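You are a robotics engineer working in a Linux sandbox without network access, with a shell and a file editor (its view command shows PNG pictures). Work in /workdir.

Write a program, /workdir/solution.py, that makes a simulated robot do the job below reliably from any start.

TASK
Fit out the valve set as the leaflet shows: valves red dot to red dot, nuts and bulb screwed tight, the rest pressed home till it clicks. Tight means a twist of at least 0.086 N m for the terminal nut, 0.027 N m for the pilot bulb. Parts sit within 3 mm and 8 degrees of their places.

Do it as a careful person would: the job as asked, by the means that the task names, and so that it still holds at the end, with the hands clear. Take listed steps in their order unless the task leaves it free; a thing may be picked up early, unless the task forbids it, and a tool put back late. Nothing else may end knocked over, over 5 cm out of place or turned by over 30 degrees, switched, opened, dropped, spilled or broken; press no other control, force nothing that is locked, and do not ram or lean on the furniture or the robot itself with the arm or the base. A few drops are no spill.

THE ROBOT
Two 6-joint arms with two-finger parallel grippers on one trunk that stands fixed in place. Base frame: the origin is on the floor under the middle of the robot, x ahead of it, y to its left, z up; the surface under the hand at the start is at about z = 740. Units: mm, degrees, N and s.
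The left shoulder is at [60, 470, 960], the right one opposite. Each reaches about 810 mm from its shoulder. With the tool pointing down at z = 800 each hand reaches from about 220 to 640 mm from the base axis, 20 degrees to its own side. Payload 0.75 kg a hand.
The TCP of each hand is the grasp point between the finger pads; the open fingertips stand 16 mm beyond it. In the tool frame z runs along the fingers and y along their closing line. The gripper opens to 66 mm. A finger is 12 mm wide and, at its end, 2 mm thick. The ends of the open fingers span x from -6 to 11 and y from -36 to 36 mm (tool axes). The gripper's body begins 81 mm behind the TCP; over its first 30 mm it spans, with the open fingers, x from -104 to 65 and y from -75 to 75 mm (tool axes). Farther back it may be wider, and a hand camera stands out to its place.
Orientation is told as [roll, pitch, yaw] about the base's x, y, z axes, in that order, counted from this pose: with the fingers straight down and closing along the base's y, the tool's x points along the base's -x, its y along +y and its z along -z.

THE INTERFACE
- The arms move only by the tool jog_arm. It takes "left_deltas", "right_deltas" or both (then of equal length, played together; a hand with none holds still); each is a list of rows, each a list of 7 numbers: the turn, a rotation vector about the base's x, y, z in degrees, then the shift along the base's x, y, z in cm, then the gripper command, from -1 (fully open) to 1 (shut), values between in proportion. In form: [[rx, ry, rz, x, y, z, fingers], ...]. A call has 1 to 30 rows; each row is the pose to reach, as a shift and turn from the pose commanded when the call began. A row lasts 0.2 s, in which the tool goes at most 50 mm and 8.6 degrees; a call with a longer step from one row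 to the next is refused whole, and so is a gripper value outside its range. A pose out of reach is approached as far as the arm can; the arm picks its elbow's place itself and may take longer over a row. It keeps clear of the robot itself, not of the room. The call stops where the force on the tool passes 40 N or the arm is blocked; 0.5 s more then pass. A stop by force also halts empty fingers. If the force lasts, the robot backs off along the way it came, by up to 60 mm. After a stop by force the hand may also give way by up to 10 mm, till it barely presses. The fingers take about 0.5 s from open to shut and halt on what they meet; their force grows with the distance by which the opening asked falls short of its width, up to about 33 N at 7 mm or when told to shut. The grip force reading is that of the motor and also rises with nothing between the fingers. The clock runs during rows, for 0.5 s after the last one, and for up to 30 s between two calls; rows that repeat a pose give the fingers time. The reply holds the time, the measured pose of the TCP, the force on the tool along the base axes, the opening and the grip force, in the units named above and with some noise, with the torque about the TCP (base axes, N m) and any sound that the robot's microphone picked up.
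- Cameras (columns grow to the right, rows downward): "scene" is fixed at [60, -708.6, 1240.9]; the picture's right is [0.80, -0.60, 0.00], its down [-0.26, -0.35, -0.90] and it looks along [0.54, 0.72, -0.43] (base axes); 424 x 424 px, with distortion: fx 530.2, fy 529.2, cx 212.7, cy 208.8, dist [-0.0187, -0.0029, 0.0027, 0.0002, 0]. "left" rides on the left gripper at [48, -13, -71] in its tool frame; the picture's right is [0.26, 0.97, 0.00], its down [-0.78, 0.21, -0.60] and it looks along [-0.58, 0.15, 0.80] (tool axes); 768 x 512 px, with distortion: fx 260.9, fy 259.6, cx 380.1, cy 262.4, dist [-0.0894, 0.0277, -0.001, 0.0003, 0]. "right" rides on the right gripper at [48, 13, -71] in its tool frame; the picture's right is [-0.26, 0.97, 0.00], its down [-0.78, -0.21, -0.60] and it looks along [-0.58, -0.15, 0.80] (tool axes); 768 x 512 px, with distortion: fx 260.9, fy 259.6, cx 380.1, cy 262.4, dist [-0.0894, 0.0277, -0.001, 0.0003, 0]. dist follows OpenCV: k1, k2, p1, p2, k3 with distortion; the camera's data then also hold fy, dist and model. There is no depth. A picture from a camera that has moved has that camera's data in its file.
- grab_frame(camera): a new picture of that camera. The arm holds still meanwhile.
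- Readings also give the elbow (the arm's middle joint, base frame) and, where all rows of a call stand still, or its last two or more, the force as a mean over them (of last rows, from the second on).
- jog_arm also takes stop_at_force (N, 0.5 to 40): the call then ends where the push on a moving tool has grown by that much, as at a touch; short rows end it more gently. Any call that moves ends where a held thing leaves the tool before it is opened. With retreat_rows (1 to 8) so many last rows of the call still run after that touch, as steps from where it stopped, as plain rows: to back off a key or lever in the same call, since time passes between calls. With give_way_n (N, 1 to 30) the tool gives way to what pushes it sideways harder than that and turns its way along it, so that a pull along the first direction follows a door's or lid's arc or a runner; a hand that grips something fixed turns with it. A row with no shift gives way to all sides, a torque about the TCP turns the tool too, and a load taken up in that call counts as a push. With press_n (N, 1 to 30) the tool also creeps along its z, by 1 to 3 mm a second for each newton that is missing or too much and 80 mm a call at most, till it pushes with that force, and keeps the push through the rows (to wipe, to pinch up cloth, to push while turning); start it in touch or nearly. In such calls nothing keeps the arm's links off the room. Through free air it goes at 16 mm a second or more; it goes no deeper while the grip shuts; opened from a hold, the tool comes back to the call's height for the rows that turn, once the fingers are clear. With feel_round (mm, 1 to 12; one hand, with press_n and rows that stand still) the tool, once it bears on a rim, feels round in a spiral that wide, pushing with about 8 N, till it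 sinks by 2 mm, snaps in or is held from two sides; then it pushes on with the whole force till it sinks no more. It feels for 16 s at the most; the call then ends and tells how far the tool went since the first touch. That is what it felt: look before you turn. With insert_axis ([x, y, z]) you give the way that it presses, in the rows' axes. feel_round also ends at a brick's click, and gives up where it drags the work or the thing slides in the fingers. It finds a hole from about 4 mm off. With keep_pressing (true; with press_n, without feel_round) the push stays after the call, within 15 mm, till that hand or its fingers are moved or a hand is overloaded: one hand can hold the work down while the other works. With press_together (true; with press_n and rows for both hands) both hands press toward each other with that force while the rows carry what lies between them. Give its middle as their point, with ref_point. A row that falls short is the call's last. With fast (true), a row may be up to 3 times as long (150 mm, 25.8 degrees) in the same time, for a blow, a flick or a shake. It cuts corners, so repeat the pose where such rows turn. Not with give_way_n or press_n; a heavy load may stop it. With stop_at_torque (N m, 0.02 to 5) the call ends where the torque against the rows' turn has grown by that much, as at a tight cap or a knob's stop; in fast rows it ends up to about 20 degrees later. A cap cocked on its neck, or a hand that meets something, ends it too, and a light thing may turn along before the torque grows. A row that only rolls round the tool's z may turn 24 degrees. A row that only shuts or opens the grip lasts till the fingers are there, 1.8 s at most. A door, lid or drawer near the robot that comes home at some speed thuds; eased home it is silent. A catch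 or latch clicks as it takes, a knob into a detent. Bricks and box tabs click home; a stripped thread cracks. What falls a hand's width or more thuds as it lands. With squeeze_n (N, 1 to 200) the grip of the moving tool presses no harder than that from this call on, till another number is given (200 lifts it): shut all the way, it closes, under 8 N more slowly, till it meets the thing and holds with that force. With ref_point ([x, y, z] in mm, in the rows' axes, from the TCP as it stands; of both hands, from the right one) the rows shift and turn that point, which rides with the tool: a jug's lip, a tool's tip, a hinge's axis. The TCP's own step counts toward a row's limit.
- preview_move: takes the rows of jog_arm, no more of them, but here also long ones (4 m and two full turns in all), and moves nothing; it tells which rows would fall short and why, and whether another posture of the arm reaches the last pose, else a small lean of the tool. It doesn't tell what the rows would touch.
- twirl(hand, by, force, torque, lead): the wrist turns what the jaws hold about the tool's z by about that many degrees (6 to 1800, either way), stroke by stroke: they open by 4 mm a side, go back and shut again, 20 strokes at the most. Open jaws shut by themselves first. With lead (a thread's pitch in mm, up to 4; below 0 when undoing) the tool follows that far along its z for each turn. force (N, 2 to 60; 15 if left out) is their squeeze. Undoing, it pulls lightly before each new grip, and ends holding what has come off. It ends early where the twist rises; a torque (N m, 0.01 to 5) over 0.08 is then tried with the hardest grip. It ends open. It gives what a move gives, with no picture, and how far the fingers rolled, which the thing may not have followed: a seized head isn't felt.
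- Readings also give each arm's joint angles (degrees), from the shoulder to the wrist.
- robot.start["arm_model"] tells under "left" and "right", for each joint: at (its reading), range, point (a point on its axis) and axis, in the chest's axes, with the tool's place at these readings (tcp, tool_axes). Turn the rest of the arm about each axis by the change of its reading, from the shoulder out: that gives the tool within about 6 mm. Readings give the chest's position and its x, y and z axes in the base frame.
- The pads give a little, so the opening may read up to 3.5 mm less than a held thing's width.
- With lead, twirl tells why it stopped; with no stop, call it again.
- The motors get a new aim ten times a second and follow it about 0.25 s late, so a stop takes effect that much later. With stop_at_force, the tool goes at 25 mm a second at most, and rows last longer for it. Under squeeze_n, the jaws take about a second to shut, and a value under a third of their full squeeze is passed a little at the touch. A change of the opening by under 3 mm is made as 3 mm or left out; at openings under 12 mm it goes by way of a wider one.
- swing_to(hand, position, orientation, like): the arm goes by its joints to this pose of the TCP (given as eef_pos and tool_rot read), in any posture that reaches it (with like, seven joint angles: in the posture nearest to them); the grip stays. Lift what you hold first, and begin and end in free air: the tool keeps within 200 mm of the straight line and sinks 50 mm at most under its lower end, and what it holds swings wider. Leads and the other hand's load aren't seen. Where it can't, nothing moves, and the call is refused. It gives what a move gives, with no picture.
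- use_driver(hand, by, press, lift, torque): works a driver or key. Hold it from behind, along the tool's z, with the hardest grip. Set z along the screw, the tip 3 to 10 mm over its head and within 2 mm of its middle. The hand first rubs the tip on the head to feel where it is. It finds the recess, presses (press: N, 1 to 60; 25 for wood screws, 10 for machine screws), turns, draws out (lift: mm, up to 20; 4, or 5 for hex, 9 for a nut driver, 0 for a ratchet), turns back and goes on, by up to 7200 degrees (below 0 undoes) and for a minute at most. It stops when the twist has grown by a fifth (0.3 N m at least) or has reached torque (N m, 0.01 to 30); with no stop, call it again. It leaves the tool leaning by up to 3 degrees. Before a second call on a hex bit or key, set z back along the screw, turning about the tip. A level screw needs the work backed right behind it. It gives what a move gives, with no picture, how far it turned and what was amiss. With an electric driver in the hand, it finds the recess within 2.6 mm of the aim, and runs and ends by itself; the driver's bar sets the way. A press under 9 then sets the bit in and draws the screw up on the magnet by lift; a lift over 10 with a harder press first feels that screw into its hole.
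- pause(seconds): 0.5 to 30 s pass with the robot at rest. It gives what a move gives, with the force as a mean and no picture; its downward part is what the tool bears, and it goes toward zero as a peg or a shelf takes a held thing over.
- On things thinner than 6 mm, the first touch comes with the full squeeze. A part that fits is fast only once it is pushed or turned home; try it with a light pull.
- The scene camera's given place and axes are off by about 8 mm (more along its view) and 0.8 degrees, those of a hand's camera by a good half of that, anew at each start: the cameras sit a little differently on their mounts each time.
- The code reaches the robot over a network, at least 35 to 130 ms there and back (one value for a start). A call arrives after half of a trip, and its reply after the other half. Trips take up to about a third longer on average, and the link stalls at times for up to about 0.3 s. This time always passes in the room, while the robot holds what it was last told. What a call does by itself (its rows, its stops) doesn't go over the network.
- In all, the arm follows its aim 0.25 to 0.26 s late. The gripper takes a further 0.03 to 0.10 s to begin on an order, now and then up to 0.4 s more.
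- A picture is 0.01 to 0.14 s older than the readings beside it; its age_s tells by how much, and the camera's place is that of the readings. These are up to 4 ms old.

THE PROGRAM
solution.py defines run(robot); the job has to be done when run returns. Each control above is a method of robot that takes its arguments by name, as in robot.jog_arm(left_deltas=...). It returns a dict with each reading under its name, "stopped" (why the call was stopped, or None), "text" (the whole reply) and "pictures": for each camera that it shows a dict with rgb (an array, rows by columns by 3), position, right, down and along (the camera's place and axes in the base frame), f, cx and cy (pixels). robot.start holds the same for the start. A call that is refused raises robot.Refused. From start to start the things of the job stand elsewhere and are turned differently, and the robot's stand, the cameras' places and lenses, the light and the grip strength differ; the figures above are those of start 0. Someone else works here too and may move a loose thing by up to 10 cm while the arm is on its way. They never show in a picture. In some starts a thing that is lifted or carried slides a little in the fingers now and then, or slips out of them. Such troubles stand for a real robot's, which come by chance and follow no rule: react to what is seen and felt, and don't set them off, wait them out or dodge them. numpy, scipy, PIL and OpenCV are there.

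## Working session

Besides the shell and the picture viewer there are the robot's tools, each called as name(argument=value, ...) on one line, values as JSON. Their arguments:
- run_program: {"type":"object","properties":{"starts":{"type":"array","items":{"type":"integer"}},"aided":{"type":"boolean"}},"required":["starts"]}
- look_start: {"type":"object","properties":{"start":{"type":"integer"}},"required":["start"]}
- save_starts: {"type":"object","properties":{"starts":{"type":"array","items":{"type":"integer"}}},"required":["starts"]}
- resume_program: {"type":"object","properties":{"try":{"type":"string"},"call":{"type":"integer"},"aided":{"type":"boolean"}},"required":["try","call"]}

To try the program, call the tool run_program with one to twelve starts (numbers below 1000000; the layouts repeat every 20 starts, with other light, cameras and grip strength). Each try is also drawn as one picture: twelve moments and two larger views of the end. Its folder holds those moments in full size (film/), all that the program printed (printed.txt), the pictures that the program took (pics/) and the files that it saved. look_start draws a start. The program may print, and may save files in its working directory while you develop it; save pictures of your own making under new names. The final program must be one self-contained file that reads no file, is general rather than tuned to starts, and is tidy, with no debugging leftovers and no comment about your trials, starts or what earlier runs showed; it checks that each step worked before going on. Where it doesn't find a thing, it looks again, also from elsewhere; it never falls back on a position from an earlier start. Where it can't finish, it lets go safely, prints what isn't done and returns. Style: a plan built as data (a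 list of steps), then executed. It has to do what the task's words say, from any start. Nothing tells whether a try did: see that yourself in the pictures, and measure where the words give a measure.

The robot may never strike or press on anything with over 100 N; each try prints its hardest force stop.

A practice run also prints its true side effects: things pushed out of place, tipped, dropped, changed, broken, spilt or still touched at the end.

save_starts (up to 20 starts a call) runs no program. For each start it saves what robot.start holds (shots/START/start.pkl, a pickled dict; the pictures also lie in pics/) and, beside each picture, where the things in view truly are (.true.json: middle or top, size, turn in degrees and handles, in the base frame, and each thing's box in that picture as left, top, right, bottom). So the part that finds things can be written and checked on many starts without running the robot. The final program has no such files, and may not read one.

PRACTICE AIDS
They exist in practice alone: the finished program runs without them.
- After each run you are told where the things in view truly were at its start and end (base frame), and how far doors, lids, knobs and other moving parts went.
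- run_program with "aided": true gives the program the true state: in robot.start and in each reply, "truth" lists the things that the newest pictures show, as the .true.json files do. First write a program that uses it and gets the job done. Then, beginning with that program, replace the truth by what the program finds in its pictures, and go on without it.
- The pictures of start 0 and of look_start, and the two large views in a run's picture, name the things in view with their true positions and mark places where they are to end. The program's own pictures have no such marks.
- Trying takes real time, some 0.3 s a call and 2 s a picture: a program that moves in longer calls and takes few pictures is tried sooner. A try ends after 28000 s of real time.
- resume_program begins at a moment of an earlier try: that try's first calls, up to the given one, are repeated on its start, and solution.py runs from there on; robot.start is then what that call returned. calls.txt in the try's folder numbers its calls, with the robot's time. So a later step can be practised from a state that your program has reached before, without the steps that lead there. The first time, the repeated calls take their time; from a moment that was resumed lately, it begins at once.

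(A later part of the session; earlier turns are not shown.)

```bash
cd /workdir && python - <<'E'
import cv2,glob,numpy as np
g=lambda f:(((cv2.imread(f)[::-1,::-1]/255.)**.7)*255).astype('u1')
fs=[glob.glob('runs/%s/pics/*_right.png'%r)[0] for r in ('033_start722','032_start722','031_start722')]
good=sorted(glob.glob('runs/030_start722/pics/*_right.png'))
ims=[cv2.resize(g(f)[150:420,250:520],None,fx=2,fy=2,interpolation=cv2.INTER_CUBIC) for f in fs]
ov=[cv2.imread('runs/030_start722/ov/%04d.jpg'%k)[300:840,500:1040] for k in (71,74,76)]
cv2.imwrite('v.png',np.vstack([np.hstack(ims),np.hstack(ov)]))
E
```

```text
(no output)
```

View /workdir/v.png

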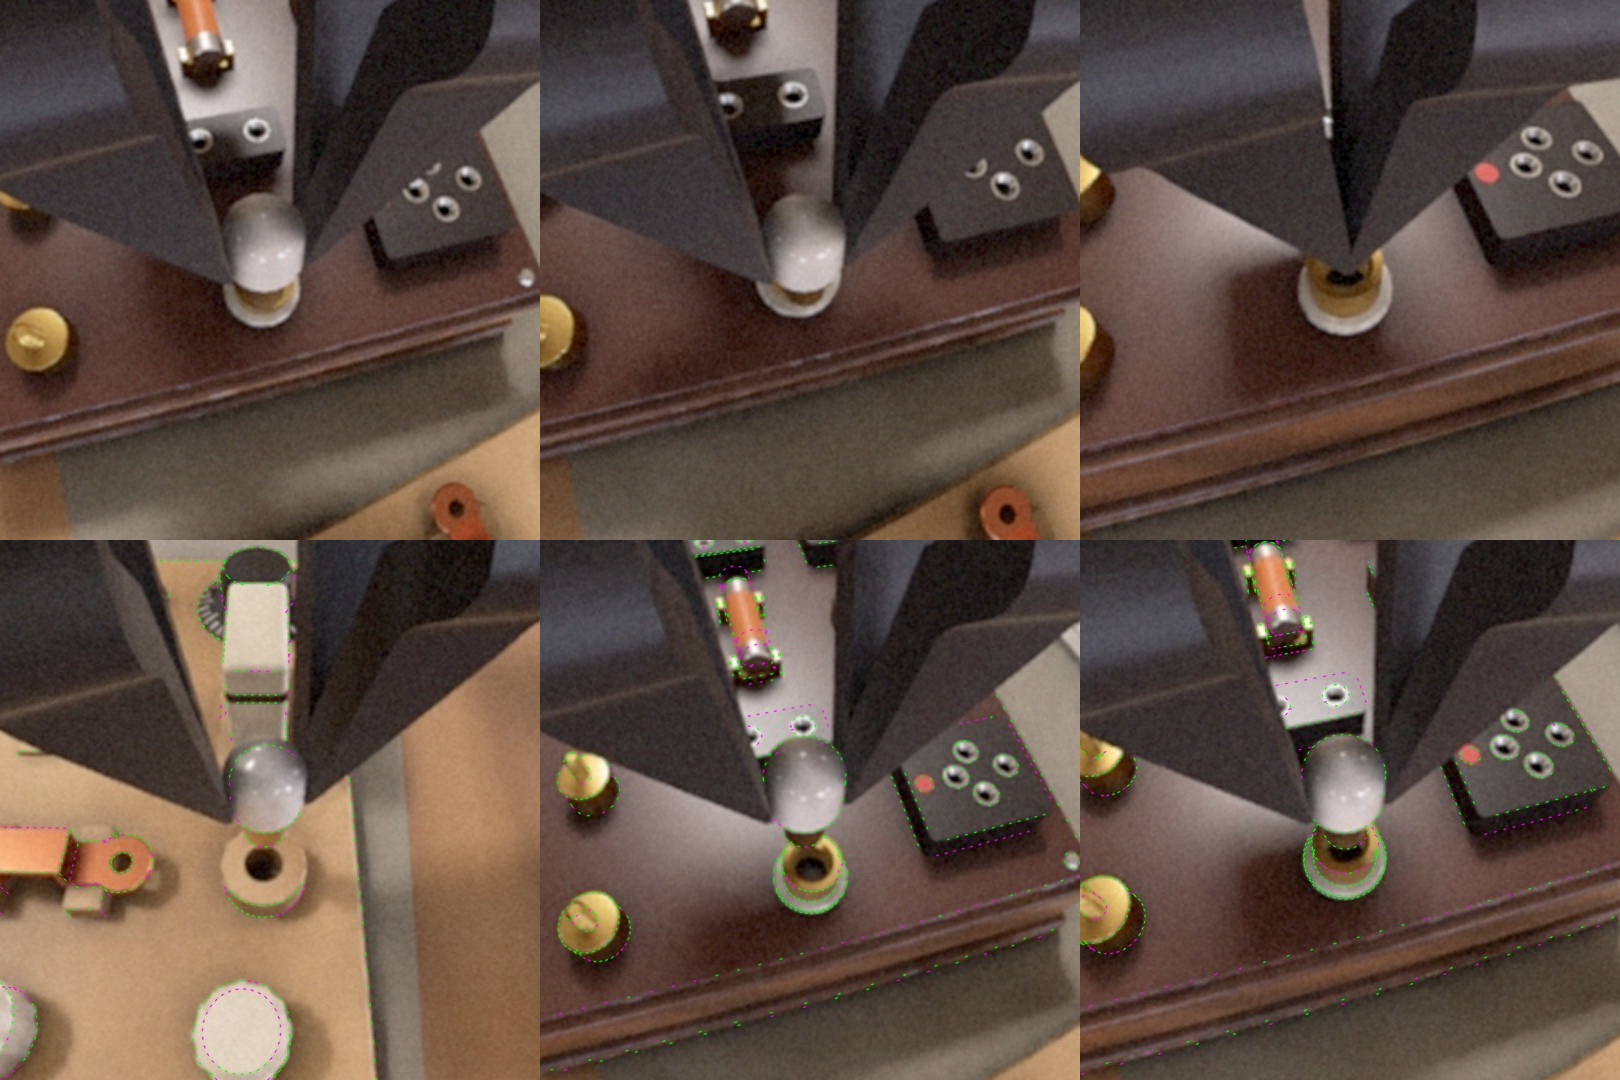

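resume_program(try="029_start707", call=43)

```text
start 707: the program ran to its end; ended at 47 s after 3 calls; force stops 0; side effects: none; picture: runs/034_start707/film.png
truly, at the start (base frame, mm): valve set case middle [562.0, 6.0, 777.0], turned -89.0 degrees; copper strap middle [523.0, -273.0, 760.0], turned -75.0 degrees; silvered valve middle [541.0, 248.0, 791.0], turned -66.0 degrees; silvered valve middle [658.0, 301.0, 791.0], turned -66.0 degrees; silvered valve middle [483.0, 222.0, 791.0], turned -66.0 degrees; blue valve middle [599.0, 275.0, 791.0], turned -66.0 degrees; red coil middle [615.0, 345.0, 787.0], turned -66.0 degrees; green coil middle [478.0, 284.0, 787.0], turned -66.0 degrees; yellow coil middle [546.0, 314.0, 787.0], turned -66.0 degrees; plug-in condenser middle [586.0, -316.0, 773.0], turned -75.0 degrees; resistor cartridge middle [571.0, -260.0, 754.0], turned -75.0 degrees; tuning wheel middle [632.0, -239.0, 758.0], turned -75.0 degrees; tuning wheel middle [647.0, -297.0, 758.0], turned -75.0 degrees; small knob middle [483.0, -279.0, 756.0], turned -75.0 degrees; small knob middle [499.0, -337.0, 756.0], turned -75.0 degrees; terminal nut middle [444.0, -290.0, 753.0], turned -75.0 degrees
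truly, at the end (base frame, mm): valve set case middle [562.0, 6.0, 777.0], turned -89.0 degrees; copper strap middle [523.0, -273.0, 760.0], turned -75.0 degrees; silvered valve middle [541.0, 248.0, 791.0], turned -66.0 degrees; silvered valve middle [658.0, 301.0, 791.0], turned -66.0 degrees; silvered valve middle [483.0, 222.0, 791.0], turned -66.0 degrees; blue valve middle [599.0, 275.0, 791.0], turned -66.0 degrees; red coil middle [615.0, 345.0, 787.0], turned -66.0 degrees; green coil middle [478.0, 284.0, 787.0], turned -66.0 degrees; yellow coil middle [546.0, 314.0, 787.0], turned -66.0 degrees; plug-in condenser middle [586.0, -316.0, 773.0], turned -75.0 degrees; resistor cartridge middle [571.0, -260.0, 754.0], turned -75.0 degrees; tuning wheel middle [632.0, -239.0, 758.0], turned -75.0 degrees; tuning wheel middle [647.0, -297.0, 758.0], turned -75.0 degrees; small knob middle [483.0, -279.0, 756.0], turned -75.0 degrees; small knob middle [499.0, -337.0, 756.0], turned -75.0 degrees; terminal nut middle [444.0, -290.0, 753.0], turned -75.0 degrees
time: 45.9
left_eef_pos: [326.3, 324.1, 989.7]
left_tool_rot: [-2.5, 1.5, 0.2]
left_ft_force: [3.1, -1.0, 0.1]
left_mean force: [3.27, -1.44, 0.44]
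left_wrist_torque: [0.03, 0.05, 0.06]
left_grip_width: 66.0
left_grasp_force: 0.2
left_joint angles: [26.8, -8.6, 0.0, 113.3, 3.1, 75.5, 26.1]
left_elbow: [72.9, 464.1, 1266.1]
right_eef_pos: [571.1, -254.2, 777.1]
right_tool_rot: [-2.1, 0.0, 16.0]
right_ft_force: [-4.9, -2.7, 1.4]
right_mean force: [-4.86, -2.46, 1.01]
right_wrist_torque: [-0.06, -0.01, 0.04]
right_grip_width: 52.0
right_grasp_force: 0.0
right_joint angles: [23.6, 53.9, 0.0, 58.0, -2.2, 68.4, 8.5]
right_elbow: [314.2, -359.1, 1088.9]
right joints allow a turn about the tool's z of: [160.0, -180.0]
chest position: [-0.1, 0.0, 960.0]
chest axes: [[1.0, 0.0, 0.0], [0.0, 1.0, 0.0], [0.0, 0.0, 1.0]]
```

resume_program(try="029_start707", call=45)

```text
start 707: the program ran to its end; ended at 49 s after 3 calls; force stops 0; side effects: none; picture: runs/035_start707/film.png
truly, at the start (base frame, mm): valve set case middle [562.0, 6.0, 777.0], turned -89.0 degrees; copper strap middle [523.0, -273.0, 760.0], turned -75.0 degrees; silvered valve middle [541.0, 248.0, 791.0], turned -66.0 degrees; silvered valve middle [658.0, 301.0, 791.0], turned -66.0 degrees; silvered valve middle [483.0, 222.0, 791.0], turned -66.0 degrees; blue valve middle [599.0, 275.0, 791.0], turned -66.0 degrees; red coil middle [615.0, 345.0, 787.0], turned -66.0 degrees; green coil middle [478.0, 284.0, 787.0], turned -66.0 degrees; yellow coil middle [546.0, 314.0, 787.0], turned -66.0 degrees; plug-in condenser middle [586.0, -316.0, 773.0], turned -75.0 degrees; resistor cartridge middle [571.0, -260.0, 754.0], turned -75.0 degrees; tuning wheel middle [632.0, -239.0, 758.0], turned -75.0 degrees; tuning wheel middle [647.0, -297.0, 758.0], turned -75.0 degrees; small knob middle [483.0, -279.0, 756.0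], turned -75.0 degrees; small knob middle [499.0, -337.0, 756.0], turned -75.0 degrees; terminal nut middle [444.0, -290.0, 753.0], turned -75.0 degrees
truly, at the end (base frame, mm): valve set case middle [562.0, 6.0, 777.0], turned -89.0 degrees; copper strap middle [523.0, -273.0, 760.0], turned -75.0 degrees; silvered valve middle [541.0, 248.0, 791.0], turned -66.0 degrees; silvered valve middle [658.0, 301.0, 791.0], turned -66.0 degrees; silvered valve middle [483.0, 222.0, 791.0], turned -66.0 degrees; blue valve middle [599.0, 275.0, 791.0], turned -66.0 degrees; red coil middle [615.0, 345.0, 787.0], turned -66.0 degrees; green coil middle [478.0, 284.0, 787.0], turned -66.0 degrees; yellow coil middle [546.0, 314.0, 787.0], turned -66.0 degrees; plug-in condenser middle [586.0, -316.0, 773.0], turned -75.0 degrees; resistor cartridge middle [571.0, -260.0, 754.0], turned -75.0 degrees; tuning wheel middle [632.0, -239.0, 758.0], turned -75.0 degrees; tuning wheel middle [647.0, -297.0, 758.0], turned -75.0 degrees; small knob middle [483.0, -279.0, 756.0], turned -75.0 degrees; small knob middle [499.0, -337.0, 756.0], turned -75.0 degrees; terminal nut middle [444.0, -290.0, 753.0], turned -75.0 degrees
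time: 48.0
left_eef_pos: [326.1, 324.1, 989.6]
left_tool_rot: [-2.5, 1.5, 0.1]
left_ft_force: [2.8, -0.9, 0.0]
left_wrist_torque: [0.0, 0.03, 0.05]
left_grip_width: 66.0
left_grasp_force: 0.1
left_joint angles: [26.8, -8.6, 0.0, 113.4, 3.1, 75.5, 26.1]
left_elbow: [73.0, 464.1, 1266.2]
right_eef_pos: [571.0, -253.8, 777.0]
right_tool_rot: [-2.1, 0.0, 16.0]
right_ft_force: [3.2, 1.1, -0.4]
right_wrist_torque: [-0.04, 0.04, 0.01]
right_grip_width: 0.0
right_grasp_force: 24.7
right_joint angles: [23.7, 53.9, 0.0, 58.0, -2.2, 68.4, 8.5]
right_elbow: [313.9, -359.2, 1087.9]
right joints allow a turn about the tool's z of: [160.0, -180.0]
chest position: [-0.1, 0.0, 960.0]
chest axes: [[1.0, 0.0, 0.0], [0.0, 1.0, 0.0], [0.0, 0.0, 1.0]]
```

```bash
cd /workdir; ls; wc -l src/*; md5sum dev/final_b.py; ls runs | tail -20; ls dev
```

```text
dev
m1.png
m2.png
pics
runs
shots
solution.py
src
start0
top.log
v.png
v2.png
v_007.png
v_016.png
   106 src/00_head.py
   209 src/10_shape.py
   216 src/20_picture.py
   161 src/30_models.py
   192 src/40_arm.py
   208 src/50_world.py
   192 src/60_planner.py
   157 src/70_hands.py
   183 src/75_seeker.py
   369 src/80_fitter.py
    86 src/90_plan.py
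  2079 total
02e1f210b224e5e277b8c7f014d9613c  dev/final_b.py
028_start619
029_start704
029_start705
029_start707
029_start709
029_start710
029_start712
029_start713
029_start715
029_start717
029_start721
029_start722
029_start731
030_start707
030_start722
031_start722
032_start722
033_start722
034_start707
035_start707
ba.py
ba2.json
ba2.py
board1.pkl
brief.sh
build.py
case1.pkl
case2.pkl
case3.pkl
debug.py
depthstat.py
err1.pkl
final_a.py
final_b.py
finds.py
geo.py
jaw1.pkl
jaw2.pkl
kin.py
kin0.py
lastpics.py
lib.py
lib2.py
models.py
mont.py
odd.sh
ov.py
plot.py
pushes.py
rack1.pkl
rect.py
sights.py
src_ctx10
src_ctx4
src_ctx5
src_ctx6
src_ctx7
src_ctx8
steps.sh
sub.py
t024.txt
t028.txt
t1.py
t10.py
t11.py
t12.py
t13.py
t14.py
t15.py
t16.py
t17.py
t18.py
t19.py
t2.py
t20.py
t21.py
t22.py
t23.py
t24.py
t25.py
t26.py
t3.py
t30.py
t31.py
t32.py
t4.py
t5.py
t6.py
t7.py
t8.py
t9.py
t_flip.py
tiltstat.py
truthfit.py
valvestat.py
x1.py
x2.py
x3.py
x4.py
x4a.py
x5.py
x6.py
x7.py
x_base.py
x_drop.py
x_first.py
x_seek.py
x_tilt.py
x_valves.py
```

```bash
cd /workdir; cat src/00_head* src/10_* | head -420
```

```text
"""Fits out the valve set in the leaflet's order.

PLAN, at the end of this file, lists the steps; Fitter carries them out. The hand cameras find
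the case, the board, the rack and each part by fitting solid models to the edges in a picture.
Each part is picked up, seen in the fingers, lowered by feel and then pressed till it clicks
or screwed till it is tight. After a trouble the part is looked for and the step begun again.
"""
import functools
import itertools
from dataclasses import dataclass, field, replace

import cv2
import numpy as np
from scipy.spatial import ConvexHull
from scipy.spatial.transform import Rotation

cv2.setNumThreads(1)

# ----------------------------------------------------------------------------------------
# Poses: 4 x 4 matrices in mm. A twist is (shift in mm, rotation vector in degrees).
# ----------------------------------------------------------------------------------------
RAD = np.pi / 180
UP = np.array([0.0, 0.0, 1.0])
TABLE = 740.0


def turn(vector):
    return cv2.Rodrigues(np.asarray(vector, float) * RAD)[0]


def turn_of(matrix):
    return Rotation.from_matrix(matrix).as_rotvec(degrees=True)


def rx(angle):
    return turn((angle, 0, 0))


def ry(angle):
    return turn((0, angle, 0))


def rz(angle):
    return turn((0, 0, angle))


def pose(place=(0, 0, 0), axes=None):
    result = np.eye(4)
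    result[:3, 3] = place
    if axes is not None:
        result[:3, :3] = axes
    return result


def inverse(a):
    return pose(-a[:3, :3].T @ a[:3, 3], a[:3, :3].T)


def carry(a, points):
    return np.asarray(points) @ a[:3, :3].T + a[:3, 3]


def twisted(a, twist):
    """The pose a, moved by a twist in its own axes."""
    return a @ pose(twist[:3], turn(twist[3:]))


def twist_between(a, b):
    step = inverse(a) @ b
    return np.r_[step[:3, 3], turn_of(step[:3, :3])]


def skew(v):
    return np.array([[0, -v[2], v[1]], [v[2], 0, -v[0]], [-v[1], v[0], 0]])


def adjoint(a):
    """Takes a twist in the frame a to the same motion told in a's parent frame."""
    axes = a[:3, :3]
    return np.block([[axes, skew(a[:3, 3]) @ axes * RAD], [np.zeros((3, 3)), axes]])


def shifted(a, shift):
    return pose(shift) @ a


def norm(v):
    return float(np.linalg.norm(v))


def unit(v):
    return v / np.maximum(np.linalg.norm(v, axis=-1, keepdims=True), 1e-9)


def wrap(angle, period=360.0):
    return (angle + period / 2) % period - period / 2


def heading(v):
    return np.arctan2(v[1], v[0]) / RAD


def angle_between(a, b):
    return np.arccos(np.clip(unit(a) @ unit(b), -1, 1)) / RAD


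# ----------------------------------------------------------------------------------------
# Solid models: convex blocks and cones, with points along the edges that a camera can see
# ----------------------------------------------------------------------------------------
FACES = 14


class Shape:
    def __init__(self):
        self.blocks, self.cones, self.edges, self.flanks, self.solids = [], [], [], [], []

    def _solid(self, middle, radius, colour):
        self.solids.append(np.r_[middle, radius, colour])
        return len(self.solids) - 1

    def _edge(self, points, tangents, owner, normals=0.0):
        """An edge that is given the normals of its two faces shows only where it is the outline."""
        count = len(points)
        self.edges.append(np.c_[points, np.broadcast_to(tangents, (count, 3)), np.full(count, owner),
                                np.arange(count), np.broadcast_to(normals, (count, 6))])

    def line(self, a, b, owner, gap=2.0, trim=0.0):
        a, b = np.asarray(a, float), np.asarray(b, float)
        length = norm(b - a)
        count = max(1, int((length - 2 * trim) / gap + 0.37))
        along = trim + (np.arange(count) + 0.5) / count * (length - 2 * trim)
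        self._edge(a + np.outer(along, unit(b - a)), (b - a) / length * gap, owner)

    def hull(self, corners, colour):
        corners = np.asarray(corners, float)
        planes = ConvexHull(corners).equations
        planes = planes[np.sort(np.unique(planes.round(4) + 0.0, axis=0, return_index=True)[1])][:FACES]
        middle = (corners.min(0) + corners.max(0)) / 2
        owner = self._solid(middle, np.linalg.norm(corners - middle, axis=1).max(), colour)
        self.blocks.append((owner, np.r_[planes, np.repeat(planes[:1], FACES - len(planes), 0)]))
        return owner

    def box(self, x, y, z, colour, rounded=0.0, gap=2.0, frame=None, foot=True):
        """A box between the given limits; its upright edges may be rounded."""
        frame = np.eye(4) if frame is None else frame
        ring = [(x[0], y[0]), (x[1], y[0]), (x[1], y[1]), (x[0], y[1])]
        owner = self.hull(carry(frame, [(*c, h) for c in ring for h in z]), colour)
        for a, b in zip(ring, ring[1:] + ring[:1]):
            for h in (z if foot else z[1:]):
                self.line(*carry(frame, [(*a, h), (*b, h)]), owner, gap, rounded + 0.3)
            if not rounded and z[1] - z[0] > 2.5:
                self.line(*carry(frame, [(*a, z[0]), (*a, z[1])]), owner, gap, 0.3)
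        return self

    def lathe(self, frame, profile, colour, rims=None, gap=1.6, outline=True):
        """A body turned about the frame's z from (radius, height) pairs; rims lists its sharp edges."""
        frame = pose((*frame, 0)) if len(frame) == 2 else frame
        axis, owners = frame[:3, 2], []
        for (r0, z0), (r1, z1) in zip(profile, profile[1:]):
            if z1 - z0 > 1e-6:
                foot = frame[:3, 3] + axis * z0
                owner = self._solid(foot + axis * (z1 - z0) / 2, np.hypot(max(r0, r1), (z1 - z0) / 2), colour)
                self.cones.append(np.r_[owner, foot, axis, z1 - z0, r0, r1])
                length = np.hypot(z1 - z0, r1 - r0)
                count = int(length / gap + 0.37) if outline and z1 - z0 > 0.9 else 0
                self.flanks += [(len(self.cones) - 1, (k + 0.5) / count, side, gap / length, k)
                                for k in range(count) for side in (-1, 1)]
            owners.append(len(self.solids) - 1 if z1 - z0 > 1e-6 else None)
        slopes = np.diff([(0, profile[0][1]), *profile, (0, profile[-1][1])], axis=0)
        for k, (radius, height) in enumerate(profile):
            owner = next(o for o in (owners[k - 1] if k else None, *owners[k:k + 1]) if o is not None)
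            count = max(8, int(2 * np.pi * radius / gap + 0.37))
            a = (np.arange(count) + 0.5) * 2 * np.pi / count
            points = np.c_[radius * np.cos(a), radius * np.sin(a), np.full(count, height)]
            tangents = np.c_[-np.sin(a), np.cos(a), 0 * a] * 2 * np.pi * radius / count
            normals = np.hstack([np.c_[dz * np.cos(a), dz * np.sin(a), 0 * a - dr] @ frame[:3, :3].T
                                 for dr, dz in slopes[k:k + 2]])
            if rims is None or k in rims:
                self._edge(carry(frame, points), tangents @ frame[:3, :3].T, owner)
            elif outline:
                self._edge(carry(frame, points), tangents @ frame[:3, :3].T, owner, normals)
        return self

    def disc(self, frame, radius, height, colour):
        return self.lathe(frame, [(radius, height - 0.3), (radius, height + 0.05)], colour, [1], outline=False)

    def done(self):
        self.solids = np.array(self.solids)
        self.block_ids = np.array([b[0] for b in self.blocks], int)
        self.blocks = np.array([b[1] for b in self.blocks]).reshape(-1, FACES, 4)
        self.cones = np.array(self.cones).reshape(-1, 10)
        self.edges = np.concatenate(self.edges + [np.zeros((0, 14))])
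        self.flanks = np.array(self.flanks).reshape(-1, 5)
        return self

    @staticmethod
    def joined(placed, edges=True):
        """One shape out of (shape, pose) pairs; starts tells where each one's solids begin."""
        whole, solids, cones = Shape(), 0, 0
        whole.block_ids, whole.starts = [], []
        for shape, at in placed:
            axes = at[:3, :3].T
            normals = shape.blocks[..., :3] @ axes
            whole.solids.append(np.c_[carry(at, shape.solids[:, :3]), shape.solids[:, 3:]])
            whole.blocks.append(np.concatenate([normals, (shape.blocks[..., 3] - normals @ at[:3, 3])[..., None]], 2))
            whole.block_ids.append(shape.block_ids + solids)
            whole.cones.append(np.c_[shape.cones[:, 0] + solids, carry(at, shape.cones[:, 1:4]),
                                     shape.cones[:, 4:7] @ axes, shape.cones[:, 7:]])
            rows = shape.edges if edges else shape.edges[:0]
            whole.edges.append(np.c_[carry(at, rows[:, :3]), rows[:, 3:6] @ axes, rows[:, 6] + solids, rows[:, 7],
                                     rows[:, 8:11] @ axes, rows[:, 11:] @ axes])
            whole.flanks.append(shape.flanks + [cones, 0, 0, 0, 0])
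            whole.starts.append(solids)
            solids, cones = solids + len(shape.solids), cones + len(shape.cones)
        for name in ('solids', 'blocks', 'block_ids', 'cones', 'edges', 'flanks'):
            setattr(whole, name, np.concatenate(getattr(whole, name)))
        return whole

    def distance(self, points, limit=25.0):
        """About how far the nearest of the points lies outside the shape, up to limit."""
        middle, radius = self.solids[:, :3], self.solids[:, 3] + limit
        near = ((middle + radius[:, None] > points.min(0)) & (middle - radius[:, None] < points.max(0))).all(1)
        result = limit
        planes = self.blocks[near[self.block_ids]]
        if len(planes):
            result = min(result, (planes[..., :3] @ points.T + planes[..., 3:]).max(1).min())
        cones = self.cones[near[self.cones[:, 0].astype(int)]]
        if len(cones):
            foot, axis, (height, r0, r1) = cones[:, 1:4], cones[:, 4:7], cones[:, 7:].T
            rise = points @ axis.T - (foot * axis).sum(1)
            square = (points ** 2).sum(1)[:, None] - 2 * points @ foot.T + (foot ** 2).sum(1) - rise ** 2
            out = np.sqrt(np.maximum(square, 0)) - r0 - (r1 - r0) * np.clip(rise / height, 0, 1)
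            over = np.maximum(-rise, rise - height)
            result = min(result, np.where((out > 0) & (over > 0), np.hypot(out, over), np.maximum(out, over)).min())
        return float(result)

    def contour(self, eye):
        """Rows of (point, tangent, solid, count along the edge): sharp edges and outlines seen from eye."""
        cone, (_, part, side, step, count) = self.cones[self.flanks[:, 0].astype(int)], self.flanks.T
        foot, axis, height, r0, r1 = cone[:, 1:4], cone[:, 4:7], cone[:, 7], cone[:, 8], cone[:, 9]
        rise = ((eye - foot) * axis).sum(1)
        across = eye - foot - rise[:, None] * axis
        cos = (r0 + (r1 - r0) / height * rise) / np.maximum(np.linalg.norm(across, axis=1), 1e-6)
        out = unit(across)
        out = out * cos[:, None] + np.cross(axis, out) * (side * np.sqrt(np.clip(1 - cos ** 2, 0, 1)))[:, None]
        slope = axis * height[:, None] + out * (r1 - r0)[:, None]
        tangent = slope * (step * (abs(cos) < 1))[:, None]
        edges, toward = self.edges[:, :8].copy(), eye - self.edges[:, :3]
        edges[(self.edges[:, 8:11] * toward).sum(1) * (self.edges[:, 11:] * toward).sum(1) > 0, 3:6] = 0
        return np.r_[edges, np.c_[foot + out * r0[:, None] + slope * part[:, None], tangent, cone[:, 0], count]]


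class Sight:
    """Shapes placed in a camera's frame, for casting rays from the camera."""

    def __init__(self, placed):
        whole = Shape.joined(placed, edges=False)
        self.first = whole.starts + [len(whole.solids)]
        self.solids, self.cones = whole.solids.astype('f4'), whole.cones[:, 1:]
        self.blocks = (whole.blocks * [1, 1, 1, -1]).astype('f4')
        self.rows = np.zeros(len(self.solids), int)
        self.rows[whole.block_ids] = np.arange(len(self.blocks))
        self.rows[whole.cones[:, 0].astype(int)] = -1 - np.arange(len(self.cones))

    def _hit_blocks(self, rays, planes):
        rate = np.einsum('nkj,nj->nk', planes[..., :3], rays)
        reach = planes[..., 3] / np.where(abs(rate) < 1e-7, 1e-7, rate)
        entry = np.where(rate <= -1e-7, reach, -1e6)
        face = entry.argmax(1)
        pick = np.arange(len(rays))
        near, far = entry[pick, face], np.where(rate > -1e-7, reach, 1e6).min(1)
        return np.where((near < far) & (near > 0), near, np.inf), planes[pick, face, :3]

    def _hit_cones(self, rays, cones):
        foot, axis, height, r0, r1 = cones[:, :3], cones[:, 3:6], cones[:, 6], cones[:, 7], cones[:, 8]
        rate, base, k = (rays * axis).sum(1), (foot * axis).sum(1), (r1 - r0) / height
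        rate = np.where(abs(rate) < 1e-7, 1e-7, rate)
        a = 1 - (1 + k * k) * rate ** 2
        a = np.where(abs(a) < 1e-9, 1e-9, a)
        b = -(rays * foot).sum(1) + rate * base - (r0 - k * base) * k * rate
        c = (foot * foot).sum(1) - base ** 2 - (r0 - k * base) ** 2
        square = b * b - a * c
        root = np.sqrt(np.maximum(square, 0))
        t = np.array([(-b - root) / a, (-b + root) / a, base / rate, (base + height) / rate])
        z = t[:2] * rate - base
        good = np.r_[(square > 0) & (z >= 0) & (z <= height), a * t[2:] ** 2 + 2 * b * t[2:] + c <= 0]
        t = np.where(good & (t > 0), t, np.inf)
        face, near = t.argmin(0), t.min(0)
        out = rays * np.minimum(near, 1e4)[:, None] - foot
        out = unit(unit(out - (out * axis).sum(1)[:, None] * axis) - k[:, None] * axis)
        return near, np.where((face < 2)[:, None], out, axis * (2 * face - 5)[:, None])

    def cast(self, rays):
        """For each unit ray: the distance to the first solid, its number (or -1) and its normal there."""
        rays = rays.astype('f4')
        middle, radius = self.solids[:, :3], self.solids[:, 3]
        clear = (middle ** 2).sum(1) - radius ** 2
        ray, solid = np.nonzero(rays @ middle.T > np.where(clear > 0, np.sqrt(abs(clear)), -1e6).astype('f4'))
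        row = self.rows[solid]
        block = row >= 0
        reach, normal = np.empty(len(ray)), np.empty((len(ray), 3))
        reach[block], normal[block] = self._hit_blocks(rays[ray[block]], self.blocks[row[block]])
        reach[~block], normal[~block] = self._hit_cones(rays[ray[~block]], self.cones[-1 - row[~block]])
        order = np.nonzero(np.isfinite(reach))[0]
        order = order[np.argsort(-reach[order])]
        distance, which, facing = np.full(len(rays), np.inf), np.full(len(rays), -1), np.zeros((len(rays), 3))
        distance[ray[order]], which[ray[order]], facing[ray[order]] = reach[order], solid[order], normal[order]
        return distance, which, facing

    def colours(self, which, facing, up):
        """The colours to be expected, lit from above; a bench of middle tone lies behind all."""
        lit = self.solids[which, 4:7] * (0.62 + 0.38 * np.clip(facing @ up, -0.4, 1))[:, None]
        return np.where((which >= 0)[:, None], lit, BENCH[:3])
```

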